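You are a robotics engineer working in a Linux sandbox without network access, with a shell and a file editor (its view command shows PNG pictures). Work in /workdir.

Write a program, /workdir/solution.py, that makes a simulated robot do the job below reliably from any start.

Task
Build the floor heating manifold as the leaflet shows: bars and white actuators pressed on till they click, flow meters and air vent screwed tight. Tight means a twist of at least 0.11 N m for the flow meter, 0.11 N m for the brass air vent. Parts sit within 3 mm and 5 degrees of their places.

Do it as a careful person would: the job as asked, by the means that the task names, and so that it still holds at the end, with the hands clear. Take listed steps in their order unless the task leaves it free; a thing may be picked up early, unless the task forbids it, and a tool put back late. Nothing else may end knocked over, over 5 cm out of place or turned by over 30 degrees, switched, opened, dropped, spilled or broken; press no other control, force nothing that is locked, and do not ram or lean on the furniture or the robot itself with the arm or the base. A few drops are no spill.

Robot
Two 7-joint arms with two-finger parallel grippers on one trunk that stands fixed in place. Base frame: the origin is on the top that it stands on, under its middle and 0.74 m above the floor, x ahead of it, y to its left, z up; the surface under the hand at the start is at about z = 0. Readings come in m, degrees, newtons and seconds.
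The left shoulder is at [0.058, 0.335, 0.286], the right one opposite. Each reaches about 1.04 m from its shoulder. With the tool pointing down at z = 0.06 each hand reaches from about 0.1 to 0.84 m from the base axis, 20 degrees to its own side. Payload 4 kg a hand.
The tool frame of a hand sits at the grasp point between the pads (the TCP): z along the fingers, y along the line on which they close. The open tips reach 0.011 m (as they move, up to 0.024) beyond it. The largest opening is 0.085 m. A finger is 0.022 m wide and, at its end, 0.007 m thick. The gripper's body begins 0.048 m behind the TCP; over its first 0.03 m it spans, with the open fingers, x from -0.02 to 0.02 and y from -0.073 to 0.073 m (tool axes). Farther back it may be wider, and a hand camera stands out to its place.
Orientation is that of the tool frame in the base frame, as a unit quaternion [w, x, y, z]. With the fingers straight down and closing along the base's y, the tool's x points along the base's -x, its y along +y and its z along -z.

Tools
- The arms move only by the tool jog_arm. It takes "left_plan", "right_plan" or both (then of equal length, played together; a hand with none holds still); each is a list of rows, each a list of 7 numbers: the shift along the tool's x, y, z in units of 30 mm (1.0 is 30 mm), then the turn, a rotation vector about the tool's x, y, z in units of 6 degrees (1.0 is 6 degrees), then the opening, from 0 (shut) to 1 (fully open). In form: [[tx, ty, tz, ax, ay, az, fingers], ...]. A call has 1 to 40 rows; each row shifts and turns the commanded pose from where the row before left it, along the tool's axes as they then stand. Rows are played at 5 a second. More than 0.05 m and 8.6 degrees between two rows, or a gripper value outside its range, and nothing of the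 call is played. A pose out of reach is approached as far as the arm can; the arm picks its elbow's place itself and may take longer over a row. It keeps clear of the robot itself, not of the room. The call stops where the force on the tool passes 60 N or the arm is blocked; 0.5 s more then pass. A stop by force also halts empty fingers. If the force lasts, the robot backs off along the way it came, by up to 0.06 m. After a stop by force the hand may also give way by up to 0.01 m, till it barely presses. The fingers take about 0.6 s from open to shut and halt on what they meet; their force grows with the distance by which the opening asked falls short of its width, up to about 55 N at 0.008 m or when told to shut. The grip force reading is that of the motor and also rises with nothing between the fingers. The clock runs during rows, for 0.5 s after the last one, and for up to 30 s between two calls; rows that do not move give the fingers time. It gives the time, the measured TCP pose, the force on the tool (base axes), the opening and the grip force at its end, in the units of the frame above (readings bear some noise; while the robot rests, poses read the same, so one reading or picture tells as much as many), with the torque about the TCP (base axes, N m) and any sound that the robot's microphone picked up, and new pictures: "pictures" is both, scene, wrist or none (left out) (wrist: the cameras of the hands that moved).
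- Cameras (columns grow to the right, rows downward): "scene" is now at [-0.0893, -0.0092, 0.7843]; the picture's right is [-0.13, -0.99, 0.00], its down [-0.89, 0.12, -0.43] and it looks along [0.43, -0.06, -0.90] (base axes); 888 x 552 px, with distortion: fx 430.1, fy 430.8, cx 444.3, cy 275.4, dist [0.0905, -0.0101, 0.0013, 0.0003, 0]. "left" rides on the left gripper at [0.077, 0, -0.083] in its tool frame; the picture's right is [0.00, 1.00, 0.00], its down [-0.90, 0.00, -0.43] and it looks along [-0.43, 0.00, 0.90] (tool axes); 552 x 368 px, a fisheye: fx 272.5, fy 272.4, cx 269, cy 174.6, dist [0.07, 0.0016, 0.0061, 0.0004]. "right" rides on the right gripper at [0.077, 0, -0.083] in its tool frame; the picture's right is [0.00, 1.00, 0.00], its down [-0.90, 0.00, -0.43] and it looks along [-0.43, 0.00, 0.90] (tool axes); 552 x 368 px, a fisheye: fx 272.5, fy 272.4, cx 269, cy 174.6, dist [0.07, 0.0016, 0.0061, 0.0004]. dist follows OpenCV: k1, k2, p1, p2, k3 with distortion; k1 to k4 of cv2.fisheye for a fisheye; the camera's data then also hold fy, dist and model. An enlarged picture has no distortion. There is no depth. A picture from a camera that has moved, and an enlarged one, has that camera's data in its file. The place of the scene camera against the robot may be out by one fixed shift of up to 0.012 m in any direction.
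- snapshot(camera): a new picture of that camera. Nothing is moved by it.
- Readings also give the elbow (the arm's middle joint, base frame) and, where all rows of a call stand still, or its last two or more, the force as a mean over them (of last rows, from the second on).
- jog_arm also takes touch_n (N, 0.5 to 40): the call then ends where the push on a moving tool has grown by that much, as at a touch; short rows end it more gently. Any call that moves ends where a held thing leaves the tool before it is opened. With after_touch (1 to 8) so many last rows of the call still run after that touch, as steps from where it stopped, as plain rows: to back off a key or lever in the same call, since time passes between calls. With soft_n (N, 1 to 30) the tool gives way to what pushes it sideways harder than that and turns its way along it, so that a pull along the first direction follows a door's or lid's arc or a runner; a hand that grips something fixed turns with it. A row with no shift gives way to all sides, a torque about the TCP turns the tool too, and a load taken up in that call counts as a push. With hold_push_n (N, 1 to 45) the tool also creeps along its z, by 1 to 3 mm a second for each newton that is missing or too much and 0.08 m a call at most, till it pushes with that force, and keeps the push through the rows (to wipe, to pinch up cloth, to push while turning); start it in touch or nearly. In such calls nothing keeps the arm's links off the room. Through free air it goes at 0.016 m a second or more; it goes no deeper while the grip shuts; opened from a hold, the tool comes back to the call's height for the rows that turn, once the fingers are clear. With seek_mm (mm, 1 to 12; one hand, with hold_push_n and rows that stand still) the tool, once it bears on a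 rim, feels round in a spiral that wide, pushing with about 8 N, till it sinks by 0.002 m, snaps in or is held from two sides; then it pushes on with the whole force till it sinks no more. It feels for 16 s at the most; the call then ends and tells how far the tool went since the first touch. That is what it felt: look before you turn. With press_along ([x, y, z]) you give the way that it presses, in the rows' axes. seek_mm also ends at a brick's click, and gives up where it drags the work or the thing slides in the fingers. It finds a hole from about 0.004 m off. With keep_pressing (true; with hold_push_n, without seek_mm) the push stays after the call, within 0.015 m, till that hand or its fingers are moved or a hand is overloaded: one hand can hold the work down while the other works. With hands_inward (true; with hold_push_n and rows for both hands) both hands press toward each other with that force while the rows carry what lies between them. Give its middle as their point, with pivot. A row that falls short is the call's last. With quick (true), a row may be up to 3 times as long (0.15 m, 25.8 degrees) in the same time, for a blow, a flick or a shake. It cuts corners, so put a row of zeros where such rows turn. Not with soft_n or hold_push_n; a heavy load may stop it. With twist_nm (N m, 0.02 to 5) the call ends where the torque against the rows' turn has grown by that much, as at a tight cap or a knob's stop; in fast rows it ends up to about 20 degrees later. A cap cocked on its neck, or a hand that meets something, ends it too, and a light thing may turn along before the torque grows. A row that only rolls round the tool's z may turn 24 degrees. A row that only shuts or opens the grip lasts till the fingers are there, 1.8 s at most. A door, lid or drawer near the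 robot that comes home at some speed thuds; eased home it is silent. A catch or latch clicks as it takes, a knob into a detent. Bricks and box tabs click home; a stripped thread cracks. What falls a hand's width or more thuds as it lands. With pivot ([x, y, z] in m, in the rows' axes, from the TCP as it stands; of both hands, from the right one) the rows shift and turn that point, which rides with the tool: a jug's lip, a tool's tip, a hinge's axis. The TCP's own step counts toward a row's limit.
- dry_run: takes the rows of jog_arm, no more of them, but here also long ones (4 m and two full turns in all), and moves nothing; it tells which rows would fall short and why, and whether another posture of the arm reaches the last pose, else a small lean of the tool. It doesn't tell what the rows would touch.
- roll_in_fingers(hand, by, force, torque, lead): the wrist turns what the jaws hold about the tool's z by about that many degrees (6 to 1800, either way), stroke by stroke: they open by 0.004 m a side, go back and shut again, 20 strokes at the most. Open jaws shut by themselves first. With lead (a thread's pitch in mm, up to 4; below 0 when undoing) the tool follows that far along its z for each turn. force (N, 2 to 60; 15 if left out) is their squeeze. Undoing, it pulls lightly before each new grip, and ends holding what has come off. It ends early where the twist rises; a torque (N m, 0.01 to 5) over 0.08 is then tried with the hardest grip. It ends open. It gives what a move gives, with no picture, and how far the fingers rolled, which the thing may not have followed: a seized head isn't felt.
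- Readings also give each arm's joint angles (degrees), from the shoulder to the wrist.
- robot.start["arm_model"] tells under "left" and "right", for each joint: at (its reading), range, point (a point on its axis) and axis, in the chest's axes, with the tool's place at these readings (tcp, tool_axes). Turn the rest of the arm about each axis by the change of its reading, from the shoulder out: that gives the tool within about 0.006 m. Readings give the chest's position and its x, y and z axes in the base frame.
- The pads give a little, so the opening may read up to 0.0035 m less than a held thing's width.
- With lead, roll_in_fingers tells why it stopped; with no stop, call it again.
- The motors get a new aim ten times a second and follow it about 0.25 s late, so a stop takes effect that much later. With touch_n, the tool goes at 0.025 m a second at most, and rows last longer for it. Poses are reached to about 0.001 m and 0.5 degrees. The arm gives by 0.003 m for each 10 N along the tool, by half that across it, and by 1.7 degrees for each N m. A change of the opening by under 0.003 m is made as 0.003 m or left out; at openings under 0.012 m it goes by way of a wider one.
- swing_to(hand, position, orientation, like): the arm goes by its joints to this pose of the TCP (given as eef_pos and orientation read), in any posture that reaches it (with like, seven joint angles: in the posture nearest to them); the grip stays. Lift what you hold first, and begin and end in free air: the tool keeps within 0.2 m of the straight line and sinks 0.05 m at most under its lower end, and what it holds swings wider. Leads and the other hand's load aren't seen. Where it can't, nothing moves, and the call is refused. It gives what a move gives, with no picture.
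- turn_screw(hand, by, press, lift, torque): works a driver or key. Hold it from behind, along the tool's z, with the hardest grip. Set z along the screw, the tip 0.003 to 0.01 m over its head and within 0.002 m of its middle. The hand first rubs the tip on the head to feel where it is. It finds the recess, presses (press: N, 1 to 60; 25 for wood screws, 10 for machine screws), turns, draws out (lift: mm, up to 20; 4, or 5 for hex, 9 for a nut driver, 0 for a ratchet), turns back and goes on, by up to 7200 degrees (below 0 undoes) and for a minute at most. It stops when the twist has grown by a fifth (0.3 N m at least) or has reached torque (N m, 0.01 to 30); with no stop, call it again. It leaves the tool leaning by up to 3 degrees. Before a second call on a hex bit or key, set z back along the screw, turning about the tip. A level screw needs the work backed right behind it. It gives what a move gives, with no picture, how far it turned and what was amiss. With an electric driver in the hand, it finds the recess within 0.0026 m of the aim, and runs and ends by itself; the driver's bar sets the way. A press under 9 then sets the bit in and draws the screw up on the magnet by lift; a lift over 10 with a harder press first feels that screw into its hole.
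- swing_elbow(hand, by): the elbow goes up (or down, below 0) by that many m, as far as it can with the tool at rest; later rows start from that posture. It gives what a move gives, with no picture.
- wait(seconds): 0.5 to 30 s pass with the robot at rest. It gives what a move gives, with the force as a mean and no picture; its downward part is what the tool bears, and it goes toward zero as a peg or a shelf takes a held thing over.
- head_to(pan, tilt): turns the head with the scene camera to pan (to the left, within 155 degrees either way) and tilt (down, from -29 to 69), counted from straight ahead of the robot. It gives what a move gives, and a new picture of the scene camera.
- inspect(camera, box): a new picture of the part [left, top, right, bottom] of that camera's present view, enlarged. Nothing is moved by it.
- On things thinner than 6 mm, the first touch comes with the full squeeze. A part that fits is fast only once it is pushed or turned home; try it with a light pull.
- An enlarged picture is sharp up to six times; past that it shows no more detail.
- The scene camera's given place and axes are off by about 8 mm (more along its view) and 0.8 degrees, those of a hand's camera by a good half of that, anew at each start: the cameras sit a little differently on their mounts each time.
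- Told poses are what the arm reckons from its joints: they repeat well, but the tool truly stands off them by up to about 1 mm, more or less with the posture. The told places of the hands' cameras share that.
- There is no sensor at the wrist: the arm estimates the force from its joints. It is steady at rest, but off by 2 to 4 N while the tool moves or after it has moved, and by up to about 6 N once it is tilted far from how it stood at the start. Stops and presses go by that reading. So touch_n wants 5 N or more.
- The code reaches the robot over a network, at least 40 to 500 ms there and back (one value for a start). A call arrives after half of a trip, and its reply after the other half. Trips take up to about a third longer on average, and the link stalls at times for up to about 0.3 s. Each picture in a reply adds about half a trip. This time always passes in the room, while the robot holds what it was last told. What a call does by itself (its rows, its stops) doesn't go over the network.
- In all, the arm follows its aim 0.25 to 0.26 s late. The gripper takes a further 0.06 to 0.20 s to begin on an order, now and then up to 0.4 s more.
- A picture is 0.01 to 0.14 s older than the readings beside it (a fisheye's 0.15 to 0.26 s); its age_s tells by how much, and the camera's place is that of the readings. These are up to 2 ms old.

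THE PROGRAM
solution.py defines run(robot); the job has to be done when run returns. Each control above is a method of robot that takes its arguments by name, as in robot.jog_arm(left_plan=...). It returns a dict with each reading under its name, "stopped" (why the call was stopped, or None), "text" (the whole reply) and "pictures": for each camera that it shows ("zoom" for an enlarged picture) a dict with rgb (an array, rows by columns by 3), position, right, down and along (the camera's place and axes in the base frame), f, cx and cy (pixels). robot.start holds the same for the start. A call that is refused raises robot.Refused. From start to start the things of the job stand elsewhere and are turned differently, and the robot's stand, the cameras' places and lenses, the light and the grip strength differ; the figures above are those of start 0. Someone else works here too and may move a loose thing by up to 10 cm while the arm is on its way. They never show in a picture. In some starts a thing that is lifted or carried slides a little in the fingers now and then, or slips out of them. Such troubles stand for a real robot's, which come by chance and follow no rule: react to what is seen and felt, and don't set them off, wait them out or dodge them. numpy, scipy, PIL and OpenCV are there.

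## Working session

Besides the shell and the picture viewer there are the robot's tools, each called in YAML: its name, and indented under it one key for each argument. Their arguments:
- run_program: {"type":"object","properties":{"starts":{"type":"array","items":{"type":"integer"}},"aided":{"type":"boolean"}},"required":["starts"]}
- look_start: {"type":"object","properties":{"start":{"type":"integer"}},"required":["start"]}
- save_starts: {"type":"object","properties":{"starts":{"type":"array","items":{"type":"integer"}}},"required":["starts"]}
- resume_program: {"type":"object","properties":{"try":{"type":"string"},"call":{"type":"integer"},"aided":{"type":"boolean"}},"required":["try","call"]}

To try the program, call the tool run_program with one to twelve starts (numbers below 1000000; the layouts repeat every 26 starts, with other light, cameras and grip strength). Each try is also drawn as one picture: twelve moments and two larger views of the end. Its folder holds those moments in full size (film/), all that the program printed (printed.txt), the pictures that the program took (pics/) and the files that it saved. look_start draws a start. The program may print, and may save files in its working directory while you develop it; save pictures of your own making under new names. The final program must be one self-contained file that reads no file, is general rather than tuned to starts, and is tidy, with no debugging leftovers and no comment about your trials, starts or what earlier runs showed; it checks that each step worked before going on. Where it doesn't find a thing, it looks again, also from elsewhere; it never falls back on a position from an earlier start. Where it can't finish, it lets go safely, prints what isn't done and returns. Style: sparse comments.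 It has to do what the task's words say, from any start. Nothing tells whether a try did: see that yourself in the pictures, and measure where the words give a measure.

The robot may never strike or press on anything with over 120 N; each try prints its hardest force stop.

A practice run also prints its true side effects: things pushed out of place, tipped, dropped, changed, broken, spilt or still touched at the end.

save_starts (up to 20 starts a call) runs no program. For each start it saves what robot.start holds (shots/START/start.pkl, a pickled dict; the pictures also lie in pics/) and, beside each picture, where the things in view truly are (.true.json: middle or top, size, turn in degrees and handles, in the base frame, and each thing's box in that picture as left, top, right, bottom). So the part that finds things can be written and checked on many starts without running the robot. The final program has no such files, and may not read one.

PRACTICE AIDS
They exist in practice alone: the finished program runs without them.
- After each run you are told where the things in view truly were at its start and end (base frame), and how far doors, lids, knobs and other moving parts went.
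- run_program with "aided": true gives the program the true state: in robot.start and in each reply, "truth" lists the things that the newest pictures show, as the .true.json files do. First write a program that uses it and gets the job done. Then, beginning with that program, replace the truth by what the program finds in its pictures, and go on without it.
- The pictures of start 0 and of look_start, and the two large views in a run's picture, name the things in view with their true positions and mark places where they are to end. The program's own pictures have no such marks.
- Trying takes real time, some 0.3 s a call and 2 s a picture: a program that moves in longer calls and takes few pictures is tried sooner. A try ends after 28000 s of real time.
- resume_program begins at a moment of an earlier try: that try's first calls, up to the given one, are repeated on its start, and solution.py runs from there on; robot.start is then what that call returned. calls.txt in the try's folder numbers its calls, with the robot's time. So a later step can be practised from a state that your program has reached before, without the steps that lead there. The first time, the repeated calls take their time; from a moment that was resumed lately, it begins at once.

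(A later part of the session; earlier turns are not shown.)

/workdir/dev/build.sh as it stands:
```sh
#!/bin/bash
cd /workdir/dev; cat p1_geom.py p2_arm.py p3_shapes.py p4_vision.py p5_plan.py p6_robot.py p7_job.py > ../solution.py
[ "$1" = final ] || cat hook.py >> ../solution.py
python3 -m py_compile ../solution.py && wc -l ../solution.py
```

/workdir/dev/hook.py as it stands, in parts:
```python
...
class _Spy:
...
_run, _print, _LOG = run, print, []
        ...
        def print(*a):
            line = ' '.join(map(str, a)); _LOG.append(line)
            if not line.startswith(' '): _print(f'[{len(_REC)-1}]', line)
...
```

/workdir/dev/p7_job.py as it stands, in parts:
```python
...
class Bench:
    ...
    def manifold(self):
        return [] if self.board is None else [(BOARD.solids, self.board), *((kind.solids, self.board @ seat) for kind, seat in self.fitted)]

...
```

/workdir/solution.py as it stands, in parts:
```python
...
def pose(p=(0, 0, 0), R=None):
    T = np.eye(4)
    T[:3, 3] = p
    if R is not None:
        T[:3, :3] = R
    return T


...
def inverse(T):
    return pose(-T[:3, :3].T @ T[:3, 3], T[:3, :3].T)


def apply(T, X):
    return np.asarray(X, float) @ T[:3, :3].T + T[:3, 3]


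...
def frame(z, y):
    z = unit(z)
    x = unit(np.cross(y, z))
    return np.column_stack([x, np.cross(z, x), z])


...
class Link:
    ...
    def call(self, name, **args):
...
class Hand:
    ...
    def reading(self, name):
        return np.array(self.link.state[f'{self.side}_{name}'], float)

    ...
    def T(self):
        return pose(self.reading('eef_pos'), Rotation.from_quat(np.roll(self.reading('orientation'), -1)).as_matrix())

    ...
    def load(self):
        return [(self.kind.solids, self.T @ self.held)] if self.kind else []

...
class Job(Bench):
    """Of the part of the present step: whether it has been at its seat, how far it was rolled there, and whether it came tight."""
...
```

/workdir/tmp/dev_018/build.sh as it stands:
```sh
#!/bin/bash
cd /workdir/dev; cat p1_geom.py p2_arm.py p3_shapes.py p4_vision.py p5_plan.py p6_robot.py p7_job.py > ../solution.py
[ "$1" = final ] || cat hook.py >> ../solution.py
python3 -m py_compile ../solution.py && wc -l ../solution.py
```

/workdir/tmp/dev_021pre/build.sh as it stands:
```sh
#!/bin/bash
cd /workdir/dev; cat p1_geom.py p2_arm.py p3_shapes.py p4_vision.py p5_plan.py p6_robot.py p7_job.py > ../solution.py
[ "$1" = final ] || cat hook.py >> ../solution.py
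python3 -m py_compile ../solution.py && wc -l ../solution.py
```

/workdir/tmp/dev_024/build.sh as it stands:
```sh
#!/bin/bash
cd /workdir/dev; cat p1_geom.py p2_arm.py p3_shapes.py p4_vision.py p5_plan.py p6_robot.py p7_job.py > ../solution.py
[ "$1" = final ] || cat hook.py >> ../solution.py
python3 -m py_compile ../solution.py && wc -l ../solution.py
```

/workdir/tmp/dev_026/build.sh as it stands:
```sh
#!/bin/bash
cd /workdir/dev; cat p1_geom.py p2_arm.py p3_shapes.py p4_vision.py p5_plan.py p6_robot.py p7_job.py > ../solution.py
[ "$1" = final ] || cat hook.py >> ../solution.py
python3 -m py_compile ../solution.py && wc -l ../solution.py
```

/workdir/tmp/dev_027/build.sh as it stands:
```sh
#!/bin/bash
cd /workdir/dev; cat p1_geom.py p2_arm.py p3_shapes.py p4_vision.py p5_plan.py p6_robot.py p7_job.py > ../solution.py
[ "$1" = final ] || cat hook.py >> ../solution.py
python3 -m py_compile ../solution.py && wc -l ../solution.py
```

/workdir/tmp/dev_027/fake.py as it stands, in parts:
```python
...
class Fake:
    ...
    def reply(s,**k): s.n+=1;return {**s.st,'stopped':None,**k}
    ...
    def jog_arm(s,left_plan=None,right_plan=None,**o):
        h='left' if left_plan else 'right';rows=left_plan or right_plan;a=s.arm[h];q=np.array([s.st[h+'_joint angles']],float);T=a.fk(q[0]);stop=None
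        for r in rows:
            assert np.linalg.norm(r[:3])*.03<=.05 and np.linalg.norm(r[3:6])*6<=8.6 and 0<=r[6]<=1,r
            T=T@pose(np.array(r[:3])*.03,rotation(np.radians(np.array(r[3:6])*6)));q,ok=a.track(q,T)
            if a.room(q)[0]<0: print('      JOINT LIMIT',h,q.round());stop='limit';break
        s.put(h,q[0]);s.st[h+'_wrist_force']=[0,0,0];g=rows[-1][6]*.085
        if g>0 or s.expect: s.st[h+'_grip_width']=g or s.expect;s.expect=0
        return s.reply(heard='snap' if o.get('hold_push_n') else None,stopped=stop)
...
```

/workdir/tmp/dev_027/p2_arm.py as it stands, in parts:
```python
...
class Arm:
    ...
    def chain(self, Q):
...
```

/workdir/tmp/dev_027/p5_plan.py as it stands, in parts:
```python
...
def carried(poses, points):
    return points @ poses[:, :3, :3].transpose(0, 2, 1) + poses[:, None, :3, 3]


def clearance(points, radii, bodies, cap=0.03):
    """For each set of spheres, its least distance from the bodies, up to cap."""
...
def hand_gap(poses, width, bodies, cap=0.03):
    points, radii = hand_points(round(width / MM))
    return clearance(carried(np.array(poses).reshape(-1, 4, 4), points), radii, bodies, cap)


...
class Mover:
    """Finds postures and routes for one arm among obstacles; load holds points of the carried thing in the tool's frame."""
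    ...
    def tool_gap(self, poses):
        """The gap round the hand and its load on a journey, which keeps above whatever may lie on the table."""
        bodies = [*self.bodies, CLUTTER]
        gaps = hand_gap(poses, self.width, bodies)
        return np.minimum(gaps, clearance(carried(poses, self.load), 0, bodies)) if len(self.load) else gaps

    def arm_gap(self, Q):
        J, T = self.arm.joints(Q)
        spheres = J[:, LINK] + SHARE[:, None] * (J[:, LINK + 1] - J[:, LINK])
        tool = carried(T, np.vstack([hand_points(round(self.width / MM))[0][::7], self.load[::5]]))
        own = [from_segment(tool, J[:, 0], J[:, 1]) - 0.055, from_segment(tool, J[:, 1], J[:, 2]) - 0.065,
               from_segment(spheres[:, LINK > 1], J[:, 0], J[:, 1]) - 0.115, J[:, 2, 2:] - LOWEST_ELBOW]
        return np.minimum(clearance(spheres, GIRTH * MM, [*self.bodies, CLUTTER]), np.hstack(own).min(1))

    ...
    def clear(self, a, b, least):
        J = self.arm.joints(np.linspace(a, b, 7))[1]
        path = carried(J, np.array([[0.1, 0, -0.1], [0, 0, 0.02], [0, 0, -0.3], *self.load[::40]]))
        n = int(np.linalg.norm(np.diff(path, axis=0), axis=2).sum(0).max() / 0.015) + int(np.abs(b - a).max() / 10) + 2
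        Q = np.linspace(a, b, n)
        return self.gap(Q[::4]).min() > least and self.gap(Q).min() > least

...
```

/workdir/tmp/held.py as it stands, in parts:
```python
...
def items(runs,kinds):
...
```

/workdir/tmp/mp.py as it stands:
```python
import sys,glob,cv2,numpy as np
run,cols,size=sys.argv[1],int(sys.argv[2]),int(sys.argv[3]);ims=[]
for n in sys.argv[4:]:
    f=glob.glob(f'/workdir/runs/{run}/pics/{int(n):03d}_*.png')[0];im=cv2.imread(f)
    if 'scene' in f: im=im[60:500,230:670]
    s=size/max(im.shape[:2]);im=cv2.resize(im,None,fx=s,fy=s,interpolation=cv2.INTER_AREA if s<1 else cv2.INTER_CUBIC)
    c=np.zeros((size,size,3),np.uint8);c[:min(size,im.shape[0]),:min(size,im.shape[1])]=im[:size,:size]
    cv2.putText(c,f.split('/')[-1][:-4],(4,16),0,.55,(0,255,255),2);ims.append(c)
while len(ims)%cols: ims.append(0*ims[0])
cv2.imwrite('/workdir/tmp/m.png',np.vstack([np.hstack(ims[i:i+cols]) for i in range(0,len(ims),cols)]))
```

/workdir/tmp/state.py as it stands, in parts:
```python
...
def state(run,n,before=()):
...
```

View /workdir/tmp/m2.png

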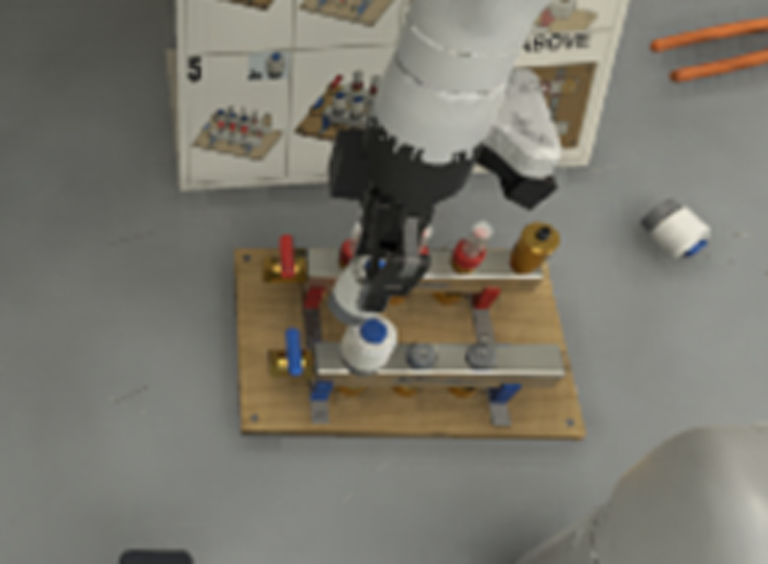

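```bash
cd /workdir; sed -n 1,215p dev/p5_plan.py
```

```text
# ---------------------------------------------------------------- planning

TABLE = [Box(NONE, (-1500, 1500), (-1500, 1500), (-100, 0))], np.eye(4)
CLUTTER = TABLE[0], pose(0.045 * EZ)
LEAFLET_HULL = [Box(NONE, (-6, 30), (-216, 216), (0, 303), LEAN), Box(NONE, (60, 200), (-216, 216), (0, 110)),
                Box(NONE, (115, 175), (-216, 216), (0, 240))]
LINK, SHARE, GIRTH = np.array([(1, u, 60 + 10 * (u > 0.9)) for u in np.linspace(0.15, 1, 9)]
                              + [(2, u, 52 + 6 * (u > 0.9)) for u in np.linspace(0.15, 1, 8)]
                              + [(3, u, 44) for u in (0.35, 0.7, 1)]).T
LINK = LINK.astype(int)
TRANSIT, TIGHT, LOWEST_ELBOW = 15 * MM, 1.5 * MM, 0.45


def carried(poses, points):
    return points @ poses[:, :3, :3].transpose(0, 2, 1) + poses[:, None, :3, 3]


def clearance(points, radii, bodies, cap=0.03):
    """For each set of spheres, its least distance from the bodies, up to cap."""
    flat, radii = points.reshape(-1, 3), np.broadcast_to(radii, points.shape[:2]).ravel()
    least, slack = np.full(len(flat), cap), cap + radii.max(initial=0)
    for solids, T in bodies:
        centres, sizes = apply(T, [s.T[:3, 3] for s in solids]), np.array([[s.size] for s in solids]) + slack
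        near = np.arange(len(flat))
        for k, (lo, hi) in enumerate(zip((centres - sizes).min(0), (centres + sizes).max(0))):
            near = near[(flat[near, k] > lo) & (flat[near, k] < hi)]
        X = flat[near]
        for solid, centre, size in zip(solids, centres, sizes) if len(near) else ():
            close = ((X - centre) ** 2 @ np.ones(3)) < size ** 2
            if close.any():
                k = near[close]
                least[k] = np.minimum(least[k], solid.distance(apply(inverse(T @ solid.T), X[close])) - radii[k])
    return least.reshape(points.shape[:2]).min(1, initial=cap)


def from_segment(points, a, b):
    d = (b - a)[:, None]
    u = np.clip(((points - a[:, None]) * d).sum(2) / (d * d).sum(2), 0, 1)
    return np.linalg.norm(points - a[:, None] - u[..., None] * d, axis=2)


@functools.lru_cache(None)
def hand_points(width_mm):
    solids = hand_solids(width_mm)
    bulk, fingers = skin(solids[:6], 19 * MM), skin(solids[6:], 11.5 * MM)
    return np.vstack([bulk, fingers]), np.repeat([4 * MM, 0], [len(bulk), len(fingers)])


def hand_body(T, width):
    return hand_solids(round(width / MM)), T


def foot_body(arm):
    return [Round(ROBOT, 46.5, (0, 170), arm.shoulder * [1, 1, 0] / MM)], np.eye(4)


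def arm_body(arm, q):
    J = arm.joints(np.array([q]))[0][0]
    return [*foot_body(arm)[0], *map(limb, [J[0] + 0.2 * EZ, *J[1:]], J[1:], (52, 62, 54, 45))], np.eye(4)


def hand_gap(poses, width, bodies, cap=0.03):
    points, radii = hand_points(round(width / MM))
    return clearance(carried(np.array(poses).reshape(-1, 4, 4), points), radii, bodies, cap)


def shifted(poses, by):
    poses = np.array(poses)
    poses[..., :3, 3] += by
    return poses


class Mover:
    """Finds postures and routes for one arm among obstacles; load holds points of the carried thing in the tool's frame."""

    def __init__(self, arm, bodies, width, load=np.zeros((0, 3))):
        self.arm, self.bodies, self.width, self.load = arm, list(bodies), width, load

    def tool_gap(self, poses):
        """The gap round the hand and its load on a journey, which keeps above whatever may lie on the table."""
        bodies = [*self.bodies, CLUTTER]
        gaps = hand_gap(poses, self.width, bodies)
        return np.minimum(gaps, clearance(carried(poses, self.load), 0, bodies)) if len(self.load) else gaps

    def arm_gap(self, Q):
        J, T = self.arm.joints(Q)
        spheres = J[:, LINK] + SHARE[:, None] * (J[:, LINK + 1] - J[:, LINK])
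        tool = carried(T, np.vstack([hand_points(round(self.width / MM))[0][::7], self.load[::5]]))
        own = [from_segment(tool, J[:, 0], J[:, 1]) - 0.055, from_segment(tool, J[:, 1], J[:, 2]) - 0.065,
               from_segment(spheres[:, LINK > 1], J[:, 0], J[:, 1]) - 0.115, J[:, 2, 2:] - LOWEST_ELBOW]
        return np.minimum(clearance(spheres, GIRTH * MM, [*self.bodies, CLUTTER]), np.hstack(own).min(1))

    def gap(self, Q):
        return np.minimum(self.arm_gap(Q), self.tool_gap(self.arm.chain(Q)[2]))

    def follow(self, Q, poses):
        """Where the arm ends when the tool is led through these poses, and whether it gets there freely."""
        Q, fine = Q.copy(), np.ones(len(Q), bool)
        for goals in poses:
            if fine.any():
                Q[fine], reached = self.arm.track(Q[fine], goals[fine])
                reached &= (self.arm.room(Q[fine], [2, 2, 2, 2, 7, 2, 7]) > 0.5) & (Q[fine, 3] > 22)
                fine[fine] = reached & (self.arm_gap(Q[fine]) > 8 * MM)
        return Q, fine

    def ways_in(self, goals, costs, vias=None, roll=0, most=60):
        """Postures from which the tool can go to a goal by way of goal + each of its vias, and roll there:
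        the goal's index, the posture at the first via and its cost."""
        goals, costs = np.array(goals).reshape(-1, 4, 4), np.array(costs, float)
        stations = np.zeros((1, len(goals), 3))
        if vias is not None:
            corners = np.concatenate([np.broadcast_to(vias, (len(goals), *np.shape(vias)[-2:])).transpose(1, 0, 2), stations])
            stations = np.array([a + u * (b - a) for a, b in zip(corners, corners[1:]) for u in (0, 0.4, 0.75)] + [corners[-1]])
        path = np.array([shifted(goals, station) for station in stations])
        fine = self.tool_gap(path[0]) > TRANSIT
        for poses in path[:0:-1]:
            fine[fine] = hand_gap(poses[fine], self.width, [*self.bodies, TABLE]) > TIGHT
        found = [np.zeros(0, int)], [np.zeros((0, 7))], [np.zeros(0)]
        order = np.flatnonzero(fine)[np.argsort(costs[fine])]
        for batch in np.split(order, range(most, len(order), most)) if len(order) else ():
            index, Q, cost = self.arm.postures(goals[batch])
            index = batch[index]
            start, fine = self.follow(Q, path[::-2, index])
            fine &= self.follow(Q, [goals[index] @ turned(EZ, a) for a in range(30, roll + 1, 30)])[1]
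            if fine.any():
                fine[fine] = self.arm_gap(start[fine]) > TRANSIT
            for pile, part in zip(found, (index, start, costs[index] + cost + (np.abs(start - Q).max(1, initial=0) / 50) ** 2)):
                pile.append(part[fine])
            if len(set(np.concatenate(found[0]))) > most / 4:
                break
        return tuple(np.concatenate(pile) for pile in found)

    def clear(self, a, b, least):
        J = self.arm.joints(np.linspace(a, b, 7))[1]
        path = carried(J, np.array([[0.1, 0, -0.1], [0, 0, 0.02], [0, 0, -0.3], *self.load[::40]]))
        n = int(np.linalg.norm(np.diff(path, axis=0), axis=2).sum(0).max() / 0.015) + int(np.abs(b - a).max() / 10) + 2
        Q = np.linspace(a, b, n)
        return self.gap(Q[::4]).min() > least and self.gap(Q).min() > least

    def margin(self, a, b):
        """The gap to keep between two postures; one that is already close to something may keep that distance."""
        return min(0.8 * TRANSIT, self.gap(np.array([a, b])).min() - 1.5 * MM)

    def level(self, a, b, height, straight):
        """Waypoints from a to b that keep the hand and its load no higher than these ends, or that height, call for."""
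        Q = np.linspace(a, b, int(np.abs(b - a).max() / 28) + 2)
        T = self.arm.chain(Q)[2]
        if straight:
            T[:, :3, 3] = np.linspace(T[0, :3, 3], T[-1, :3, 3], len(T))
        low = carried(T, np.vstack([hand_points(round(self.width / MM))[0], self.load]))[..., 2].min(1)
        lift = np.maximum(np.linspace(low[0], low[-1], len(T)), height) - low
        Q, reached = self.arm.track(Q, shifted(T, lift[:, None] * EZ), 12)
        reached[[0, -1]] &= lift[[0, -1]] > 5 * MM
        return [*Q[reached & (self.arm.room(Q) > 2.5)], b]

    def route(self, a, b, height):
        """Free joint-space waypoints from a to b at that height, or None."""
        least = self.margin(a, b)
        for path in (self.level(a, b, height, straight) for straight in (True, False)) if height or len(self.load) else [[b]]:
            if all(self.clear(p, q, least) for p, q in zip([a, *path], path)):
                return path
        return None

    def detour(self, a, b):
        """Waypoints from a to b by two random trees of paths that grow till they meet, or None."""
        least, trees = self.margin(a, b), ([[a]], [[b]])
        lo, hi = np.maximum(np.minimum(a, b) - 50, self.arm.lo + 5), np.minimum(np.maximum(a, b) + 50, self.arm.hi - 5)

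        def nearest(tree, q):
            return min(tree, key=lambda path: np.abs(path[-1] - q) @ [4, 4, 3, 3, 2, 2, 1])

        for k, aim in enumerate(RANDOM.uniform(lo, hi, (400, 7))):
            path = nearest(trees[k % 2], aim)
            q = path[-1] + (aim - path[-1]) * min(1, 35 / np.abs(aim - path[-1]).max())
            if self.clear(path[-1], q, least):
                trees[k % 2].append([*path, q])
                rest = nearest(trees[1 - k % 2], q)
                if self.clear(q, rest[-1], least):
                    return [*path, q, *rest[::-1]][::-1 if k % 2 else 1][1:]
        return None

    def first_route(self, q, ways, chance=0, detours=2):
        """The goal's index and the waypoints for the best of the ranked ways in that a route leads to, or None.
        A load is carried as low as it can be."""
        tries = itertools.product(ways[:8] + ways[8::max(1, len(ways) // 8)], (0, 0.07, 0.1, 0.145, 0.21, 0.32))
        dread = 20 if len(self.load) else 0.1
        for (_, index, goal), height in sorted(tries, key=lambda pair: pair[0][0] + dread * pair[1] + chance * RANDOM.random()):
            if route := self.route(q, goal, height):
                return index, route
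        for _, index, goal in ways[:detours]:
            if route := self.detour(q, goal):
                return index, route
        return None


def fitting_grasps(kind, spins):
    """Tool poses in the part's frame from which it can be pressed or screwed on, with their costs."""
    if kind.spins:
        reach = tips(kind.top_width)
        return [(pose(EZ * (z * MM + reach), frame(-EZ, y)), (z - 28) / 3) for z in (28, 31, 34) for y in spins]
    return [(pose([x * MM, 0, 8 * MM], frame(-EZ, y)), abs(x + 4) / 25)
            for x in (-4, -16, 12, -24, 20, -32, 28) for y in (EY, -EY)]


def round_ways(T, reach, cheap):
    """Directions across the axis of a round part at T, within reach (degrees) of the steepest if it lies flat, with costs."""
    down, flat = -unit(T[2, :3] * [1, 1, 0] + 1e-6 * EX), np.linalg.norm(T[2, :2])
    return [(turn(EZ, roll) @ down, (flat * roll / cheap) ** 2) for roll in range(-180, 180, 12) if flat * abs(roll) <= reach]


def side_grasps(kind, T, spots):
    """Tool poses in the frame of a part that lies at T, across its long axis at these spots, with their costs."""
    if kind.spins:
```

```bash
cd /workdir; python3 tmp/mp.py 044_start1059 3 420 554 690 695 696 716 718; sed -n 643,680p runs/044_start1059/calls.txt | awk '{printf "%s %s %s| ", $1,$2,$4}'; ls runs/044_start1059/film
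```

```text
643 1940.9 jog_arm| 644 1943.8 jog_arm| 645 1945.3 jog_arm| 646 1947.0 jog_arm| 647 1948.7 jog_arm| 648 1952.3 swing_to| 649 1956.0 swing_to| 650 1959.0 jog_arm| 651 1960.2 swing_to| 652 1962.7 jog_arm| 653 1963.9 swing_to| 654 1966.3 jog_arm| 655 1967.4 swing_to| 656 1970.2 jog_arm| 657 1971.4 swing_to| 658 1974.0 jog_arm| 659 1975.2 swing_to| 660 1978.0 jog_arm| 661 1979.2 swing_to| 662 1979.7 inspect| 663 1981.5 jog_arm| 664 1981.9 inspect| 665 1984.1 jog_arm| 666 1986.3 jog_arm| 667 1989.3 jog_arm| 668 1990.5 swing_to| 669 1991.9 jog_arm| 670 1993.7 jog_arm| 671 1995.2 jog_arm| 672 1996.9 swing_to| 673 2001.0 jog_arm| 674 2003.9 jog_arm| 675 2005.0 jog_arm| 676 2006.2 jog_arm| 677 2007.3 jog_arm| 678 2008.7 swing_to| 679 2010.0 jog_arm| 680 2011.1 jog_arm| 00_0s.png
01_30s.png
02_132s.png
03_198s.png
04_309s.png
05_434s.png
06_747s.png
07_1049s.png
08_1320s.png
09_1544s.png
10_1789s.png
11_2085s.png
```

View /workdir/tmp/m.png

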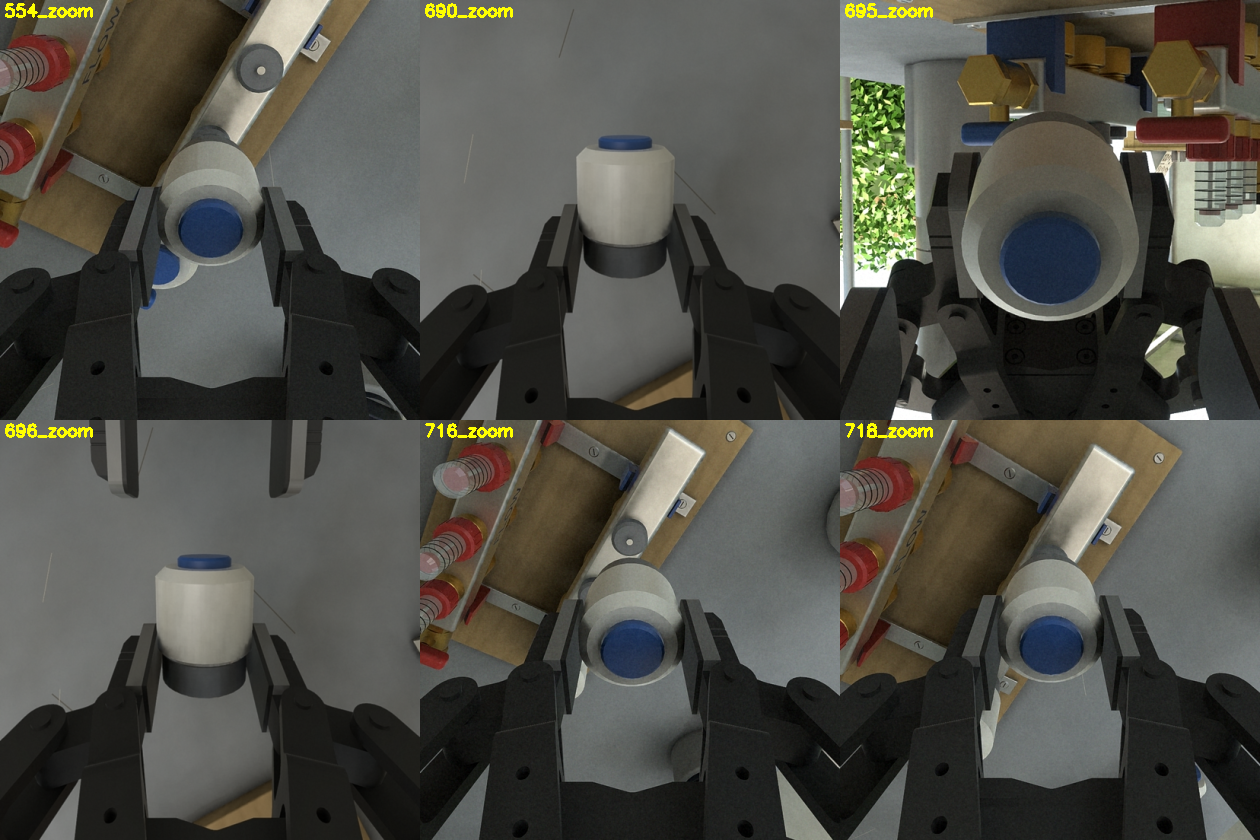

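```bash
cd /workdir; cat > tmp/probe5.py <<'E'

def run(robot):
    import json
    rec = pickle.load(open('/workdir/runs/032_start1037/rec.pkl', 'rb'))[0]
    st = dict(rec[0][2]); st['pictures'] = {c: {**p, 'rgb': cv2.imdecode(p['rgb'], 1)} for c, p in st['pictures'].items()}
    now = robot.start
    class R:
        start, Refused = st, robot.Refused
        def __getattr__(s, n): return getattr(robot, n)
    job = Job(R()); job.link.state.update(now)
    h = job.hands[0]; h.opening = 0
    def show(name):
        r = job.link.call('snapshot', camera='scene')
        _print(name, h.T[:3, 3] * 1000, 'z', h.T[:3, 2].round(2).tolist(), 'x', h.T[:3, 0].round(2).tolist(), h.reading('wrist_force'), h.width, h.q, job.link.state.get('heard'))
        for t in r['truth']:
            if 'actu' in t['name']: _print('    ', t['centre'], 'tilt', t['tilt'], t['foot_top_z'], 'in tool', apply(inverse(h.T), np.array(t['centre'])) * 1000)
    show('start')
    job.link.call('inspect', camera='left', box=[130, 80, 410, 360])
    f = '/workdir/runs/044_start1062/pics/527_zoom.json' if now['time_s'] < 1500 else '/workdir/runs/044_start1059/pics/716_zoom.json'
    d = json.load(open(f)); cam = pose(d['position'], frame(np.array(d['along']), np.array(d['down'])))
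    goal = cam @ inverse(h.mount); _print('goal', goal[:3, 3] * 1000, goal[:3, 2].round(2).tolist(), goal[:3, 0].round(2).tolist())
E
dev/build.sh; cat tmp/probe5.py >> solution.py
```

```text
2163 ../solution.py
```

resume_program:
  try: "044_start1062"
  call: 475
  aided: true

```text
start 1062: the program ran to its end; ended at 1438 s after 2 calls; force stops 0; side effects: mf actuator2 is still touched; picture: runs/045_start1062/film.png
truly, at the start (base frame, m): red manifold bar middle [0.442, 0.101, 0.018], turned 154.0 degrees; blue manifold bar middle [0.295, -0.66, 0.018], turned 27.0 degrees; flow meter middle [0.43, -0.31, 0.012], turned -95.0 degrees; valve actuator middle [0.276, -0.451, 0.02], turned -101.0 degrees; flow meter middle [0.219, 0.098, 0.012], turned -127.0 degrees; valve actuator middle [0.407, -0.499, 0.02], turned 32.0 degrees; flow meter middle [0.223, -0.047, 0.012], turned -120.0 degrees; valve actuator middle [0.133, -0.494, 0.02], turned -129.0 degrees; brass air vent middle [0.353, -0.046, 0.015], turned 35.0 degrees; manifold leaflet middle [0.575, -0.224, 0.133], turned -86.0 degrees
truly, at the end (base frame, m): red manifold bar middle [0.342, -0.221, 0.052], turned -90.0 degrees; blue manifold bar middle [0.248, -0.221, 0.052], turned -90.0 degrees; flow meter middle [0.342, -0.275, 0.095], turned -28.0 degrees; valve actuator middle [0.248, -0.175, 0.092], turned 48.0 degrees; flow meter middle [0.342, -0.225, 0.095], turned -28.0 degrees; valve actuator middle [0.407, -0.499, 0.02], turned 32.0 degrees; flow meter middle [0.342, -0.175, 0.095], turned 122.0 degrees; valve actuator middle [0.273, -0.132, 0.137], turned 101.0 degrees; brass air vent middle [0.342, -0.327, 0.094], turned 152.0 degrees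; manifold leaflet middle [0.575, -0.224, 0.133], turned -86.0 degrees
start [ 284.9 -132.5  160.5] z [-0.46, -0.0, -0.89] x [0.36, -0.92, -0.18] [1.3 0.9 0.1] 0.0392 [ 50.4  46.9  -2.1  69.1 -19.9  81.8  20.4] None
     [0.248, -0.175, 0.092] tilt 0 [0.066, 0.118] in tool [38.2 18.2 77.9]
     [0.407, -0.499, 0.02] tilt 90 [0.0, 0.04] in tool [404.9 -12.6  70. ]
     [0.273, -0.132, 0.137] tilt 27 [0.104, 0.171] in tool [-0.5 -0.4 26.3]
goal [ 248.  -224.1  186.5] [0.0, 0.0, -1.0] [-0.5, -0.87, -0.0]
```

resume_program:
  try: "044_start1059"
  call: 659
  aided: true

```text
start 1059: the program ran to its end; ended at 1838 s after 2 calls; force stops 0; side effects: none; picture: runs/046_start1059/film.png
truly, at the start (base frame, m): red manifold bar middle [0.466, 0.211, 0.018], turned 153.0 degrees; blue manifold bar middle [0.387, -0.579, 0.018], turned 67.0 degrees; flow meter middle [0.427, -0.025, 0.012], turned -24.0 degrees; valve actuator middle [0.35, -0.381, 0.02], turned -16.0 degrees; flow meter middle [0.215, 0.125, 0.012], turned -90.0 degrees; valve actuator middle [0.112, -0.649, 0.02], turned -23.0 degrees; flow meter middle [0.479, 0.062, 0.012], turned -164.0 degrees; valve actuator middle [0.23, -0.38, 0.02], turned -120.0 degrees; brass air vent middle [0.311, 0.044, 0.015], turned 46.0 degrees; manifold leaflet middle [0.576, -0.202, 0.133], turned -93.0 degrees
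truly, at the end (base frame, m): red manifold bar middle [0.342, -0.171, 0.052], turned -90.0 degrees; blue manifold bar middle [0.248, -0.171, 0.052], turned -90.0 degrees; flow meter middle [0.444, 0.158, 0.012], turned 86.0 degrees; valve actuator middle [0.248, -0.125, 0.092], turned 68.0 degrees; flow meter middle [0.215, 0.125, 0.012], turned -90.0 degrees; valve actuator middle [0.491, -0.47, 0.02], turned 89.0 degrees; flow meter middle [0.342, -0.125, 0.095], turned -78.0 degrees; valve actuator middle [0.248, -0.175, 0.092], turned 108.0 degrees; brass air vent middle [0.342, -0.277, 0.094], turned -22.0 degrees; manifold leaflet middle [0.576, -0.202, 0.133], turned -93.0 degrees
start [ 272.6 -163.8  166.7] z [-0.22, 0.05, -0.97] x [0.71, -0.67, -0.2] [-0.5  1.1 -2.3] 0.0 [ 59.7  44.   -2.7  68.7  -8.1  76.2 -16.7] None
     [0.248, -0.125, 0.092] tilt 0 [0.066, 0.118] in tool [-29.  -20.6  80.2]
     [0.491, -0.47, 0.02] tilt 90 [-0.008, 0.048] in tool [390.4  64.9  79.5]
     [0.248, -0.175, 0.092] tilt 0 [0.066, 0.118] in tool [ 4.6 16.4 77.6]
goal [ 247.9 -225.9  186.3] [-0.0, 0.0, -1.0] [0.5, -0.87, -0.01]
```

```bash
cd /workdir; cp tmp/final_044 solution.py
```

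```text
(no output)
```

```bash
cd /workdir; sed -n 1,22p dev/fake.py | cut -c1-260; sed -n 46,120p dev/fake.py | cut -c1-260; grep -n "def rate" -A22 dev/p4_vision.py | head -50; grep -n "def meetings" -A16 dev/p5_plan.py
```

```text
# kinematic stand-in for the robot: catches plain errors and planning failures; vision is replaced by the layout's truth
import sys,pickle,json,time
src=''.join(open(f'/workdir/dev/{f}.py').read() for f in 'p1_geom p2_arm p3_shapes p4_vision p5_plan p6_robot p7_job'.split())
exec(compile(src,'/workdir/solution.py','exec'))
np.set_printoptions(suppress=True,precision=1,linewidth=200)
NAMES={'red manifold bar':RED_BAR,'blue manifold bar':BLUE_BAR,'flow meter':METER,'valve actuator':ACTUATOR,'brass air vent':VENT}

class Refused(Exception): pass
class Fake:
    Refused=Refused
    def __init__(s,i):
        s.start=pickle.load(open(f'/workdir/shots/{i}/start.pkl','rb'));s.st={k:v for k,v in s.start.items() if k!='pictures'}
        s.arm={h:Arm(s.start['arm_model'][h],pose(s.start['chest position'])) for h in('left','right')};s.n=0;s.expect=0;s.deg=0
    def put(s,h,q):
        T=s.arm[h].fk(q);s.st.update({h+'_joint angles':q,h+'_eef_pos':T[:3,3],h+'_orientation':np.roll(Rotation.from_matrix(T[:3,:3]).as_quat(),1)})
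    def reply(s,**k): s.n+=1;return {**s.st,'stopped':None,**k}
    def swing_to(s,hand,position,orientation,like):
        s.deg+=np.abs(np.array(like)-s.st[hand+'_joint angles']).max()
        for h in s.job.hands:
            if h.side==hand and h.kind: s.high.append(max(apply(h.arm.fk(q)@h.held,h.kind.middle)[2] for q in np.linspace(h.q,like,5))*1000)
        s.put(hand,np.array(like));return s.reply()
    def head_to(s,pan,tilt): s.st['head pan, tilt']=[pan,tilt];return s.reply()
            if np.linalg.norm(x)<.03: d.append(x);w.append(1/(.01+np.linalg.norm(m-B[:3,3])**2))
    return e,pose((B[:3,3]+np.average(d,0,w))*[1,1,0]),lf,L
class Dry(Job):
    def view(s,*a): return None
    def survey_room(s,v): s.edge,s.board,s.leaflet,s.loose=s.lay
    def set_up(s):
        s.edge=s.lay[0]
        for hand in s.hands: hand.line(shifted(hand.T,max(0,.41-hand.T[2,3])*EZ))
        for hand in s.hands: s.park(hand)
        s.link.call('head_to',pan=0,tilt=62);s.survey_room(0)
        for hand in s.hands:
            for heading in (0,90,180,270): s.go_and_see(apply(s.board,BOARD.middle),.33,[hand],20,heading)
    def find(s,kind):
        ts=[t for t in s.loose if t.kind is kind]
        if not ts: raise KeyError
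        t=max(ts,key=lambda t:t.score+RANDOM.random());s.go_and_see(t.middle,.2+kind.size);return t
    def check_held(s,*a): pass
    def approach(s,hand,thing,grasp,vias):
        for via in vias: hand.line(shifted(thing.T@grasp,via));hand.mark()
    def refit_board(s,*a): return s.board
    def look_over(s,*a): pass
    def on_seat(s,*a): return None
    def height(s,*a): return 0
_take=Hand.take
def take(s,kind,held,width,top):
    s.link.robot.expect=width[0];_take(s,kind,held,width,top)
    print(f'    {s.side} takes {kind.name} at',s.T[:3,3]*1000,'tilt %.0f'%angle(s.T[:3,2],-EZ),'held',held[:3,3]*1000,'%.0f'%angle(held[:3,2],-EZ),s.q.round())
Hand.take=take
_travel=Bench.travel
def travel(s,hand,ways):
    try:
        r=s.link.robot;n=len(r.high);q=hand.q;T=hand.T;k=_travel(s,hand,ways)
        if r.high[n:] and max(r.high[n:])>195: print('   HIGH',sys._getframe(1).f_code.co_name,hand.kind.name,hand.side,np.array(r.high[n:]).round(),T[:3,3]*1000,q.round(),'->',hand.T[:3,3]*1000,hand.q.round())
        return k
    except Trouble:
        m=s.mover(hand);print('   PROBLEM travel from',sys._getframe(1).f_code.co_name,hand.side,'n',len(ways),'q',hand.q.round(),'gap',m.arm_gap(np.array([hand.q]))*1000,m.tool_gap(hand.T[None])*1000,'other',s.other(hand).T[:3,3]*1000,s.other(hand).T[:3,2],s.
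Bench.travel=travel
if __name__=='__main__':
  for i in map(int,sys.argv[1:]):
    t0=time.time();r=Fake(i);job=Dry(r);job.lay=layout(i);r.job=job;r.high=[];print('layout',i,'edge %.2f'%job.lay[0])
    if not job.persist('PROBLEM setup',job.set_up,3): continue
    for kind,seat_ in STEPS:
        try:
            if not job.persist('PROBLEM '+kind.name,job.build,3): print('FAILED');job.fitted.append((kind,seat_))
        except KeyError: print('    missing',kind.name);job.fitted.append((kind,seat_))
    print('  calls',r.n,'swing s %.0f'%(r.deg/22),'time %.0f'%(time.time()-t0),'carry n',len(r.high),np.percentile(r.high,[10,50,90,100]).round())
238:def rate(view, kind, T, others=()):
239-    """How well the view bears out the thing at this pose, and the share of its outline that can be seen."""
240-    marks = outline(kind.looks(T), T, view.eye, kind.step * 0.6, [*view.robot, *others])
241-    whole = len(outline(kind.looks(T), T, view.eye, kind.step * 0.6)[0])
242-    if len(marks[0]) < 12:
243-        return 0.0, 0.0
244-    return judge(view, *marks, np.zeros((1, 2)), 1.6 * MM)[0], view.shows(view.project(marks[0])).sum() / whole
245-
246-
247:def rate_all(views, kind, T, others):
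248-    scores, shares = np.transpose([rate(view, kind, T, others) for view in views])
249-    return scores @ shares / max(shares.sum(), 1.5)
250-
251-
252-def blobs(view, mask, height, area):
253-    """Patches of the mask that have about that area (mm squared) and lie over the table, the likeliest first."""
254-    mask = cv2.morphologyEx(mask.astype(np.uint8), cv2.MORPH_CLOSE, np.ones((3, 3)))
255-    _, _, stats, middles = cv2.connectedComponentsWithStats(mask)
256-    points = view.at_height(middles, height)
257-    size = stats[:, 4] * (np.linalg.norm(points - view.eye, axis=1) / view.f[0] / MM) ** 2 / area
258-    keep = (size > 0.2) & (size < 3) & (np.abs(points[:, 0] - 0.3) < 0.42) & (np.abs(points[:, 1]) < 0.85)
259-    keep[0] = False
260-    return middles[keep][np.argsort(np.abs(np.log(size[keep])))]
261-
262-
263-def grid(reach, step, a=EX, b=EY):
264-    k = np.arange(-reach, reach + step / 2, step) * MM
265-    return (k[:, None, None] * a + k[None, :, None] * b).reshape(-1, 3)
266-
267-
268-def recognise(view, kind, colour, spot, uv, level=0.0):
269-    """The best resting pose of that kind with its telling spot at that pixel, and its score."""
340:def meetings(B, towards, places):
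341-    """Poses of the giver's tool for a handover to a tool at B (in its frame), with costs; towards is the taker's side."""
342-    own = pose(R=frame(EZ + B[:3, 2], EZ - B[:3, 2]))
343-    found = []
344-    for (place, cost), heading, lean in itertools.product(places, (0, -25, 25), (0, -15, 15)):
345-        R = turn(EZ, heading) @ turn(EX, lean) @ frame(-EZ, towards * EY)
346-        found.append((pose(place, R) @ inverse(own), cost + (heading / 50) ** 2 + (lean / 30) ** 2))
347-    return found
348-
349-
350-def tool_leans():
351-    """Attitudes of the tool that point down, more or less, with their leans and headings (degrees)."""
352-    leans = [(0, 0), *itertools.product((20, 38), range(0, 360, 60))]
353-    return [(turn(turn(EZ, side) @ EY, lean) @ turn(EZ, heading) @ frame(-EZ, -EY), lean, heading)
354-            for lean, side in leans for heading in range(0, 360, 45)]
355-
356-
```

```bash
cd /workdir; export OPENBLAS_NUM_THREADS=1; python3 - <<'E'
s=open('dev/fake.py').read()
s=s.replace("        for r in rows:\n            assert","        if s.threaded: s.threaded=False;return s.reply()\n        s.threaded=o.get('hold_push_n')==8\n        for r in rows:\n            assert")
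s=s.replace("    Refused=Refused\n","    Refused=Refused;threaded=False\n")
s=s.replace("if __name__=='__main__':","""_fr=Mover.first_route;JOB=[]
def fr(m,q,ways,*a,**k):
    r=_fr(m,q,ways,*a,**k)
    if r and sys._getframe(1).f_code.co_name=='travel' and JOB and JOB[0].board is not None:
        Q=np.vstack([np.linspace(a,b,12) for a,b in zip([q,*r[1]],r[1])]);T=m.arm.chain(Q)[2];B=JOB[0].manifold()
        g=min(hand_gap(T,m.width,B).min(),clearance(carried(T,m.load),0,B).min() if len(m.load) else 1)
        g0=m.tool_gap(T[:1])[0],m.arm_gap(Q[:1])[0]
        if len(m.load): GAPS.append(g*1000)
        if g<.011 or min(g0)<.011: print('   NEAR',sys._getframe(3).f_code.co_name,'load',len(m.load),'manifold gap %.1f'%(g*1000),'start gaps tool %.1f arm %.1f'%(g0[0]*1000,g0[1]*1000),T[0,:3,3]*1000)
    return r
Mover.first_route=fr;GAPS=[]
if __name__=='__main__':""")
s=s.replace("r.job=job;r.high=[];","r.job=job;r.high=[];JOB[:]=[job];GAPS.clear();")
s=s.replace("np.percentile(r.high,[10,50,90,100]).round())","np.percentile(r.high,[10,50,90,100]).round(),'least gaps',np.sort(GAPS)[:3])")
open('dev/fake.py','w').write(s)
E
(timeout 560 python3 dev/fake.py 22 19 4 2>&1 | grep -hv takes > tmp/f1.txt) & (timeout 560 python3 dev/fake.py 3 10 20 2>&1 | grep -hv takes > tmp/f2.txt); wait; cat tmp/f1.txt tmp/f2.txt | cut -c1-170
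```

```text
layout 22 edge 0.41
   NEAR park load 0 manifold gap 30.0 start gaps tool 29.6 arm -1.6 [340.  149.6 145. ]
   NEAR set_on load 366 manifold gap 2.5 start gaps tool 0.5 arm 30.0 [359.3  80.3 112.6]
  calls 450 swing s 254 time 85 carry n 107 [ 95. 120. 152. 166.] least gaps [ 2.5 12.  12.2]
layout 19 edge 0.43
   NEAR park load 0 manifold gap 30.0 start gaps tool 29.6 arm -1.7 [340.  167.6 145. ]
  calls 441 swing s 284 time 91 carry n 102 [ 92. 123. 162. 176.] least gaps [13.7 14.  14. ]
layout 4 edge 0.66
   NEAR set_on load 172 manifold gap 10.7 start gaps tool 10.7 arm 30.0 [280.  225.  118.2]
  calls 433 swing s 288 time 78 carry n 86 [ 87. 116. 162. 181.] least gaps [10.7 12.3 13.6]
layout 3 edge 0.45
   NEAR set_on load 172 manifold gap 26.5 start gaps tool 0.1 arm 30.0 [360.4 116.8 112.1]
   HIGH set_on actuator left [199. 184. 176. 170. 176. 166. 171. 162.] [359.3 114.3 142.6] [ -6.  50.  -0. 112. -54.  78. -16.] -> [ 247.3 -175.1  187.1] [70. 37. -0. 77.
  calls 505 swing s 337 time 93 carry n 131 [ 92. 132. 176. 199.] least gaps [14.6 16.1 17.1]
layout 10 edge 0.45
   HIGH hand_over actuator left [171. 256. 340. 337. 347. 348. 352. 356. 359. 280. 197. 117.] [ 221.  -353.6   98.4] [ 79.  54.  -0.  61.   8.  51. -26.] -> [280.  71. 11
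    missing actuator
  calls 429 swing s 308 time 84 carry n 103 [ 93. 127. 186. 359.] least gaps [13.9 14.1 16. ]
layout 20 edge 0.67
   NEAR set_on load 172 manifold gap 1.4 start gaps tool 2.0 arm 30.0 [299.8 337.4 114.1]
  calls 401 swing s 251 time 71 carry n 76 [ 91. 110. 153. 166.] least gaps [ 1.4 13.4 15.2]
```

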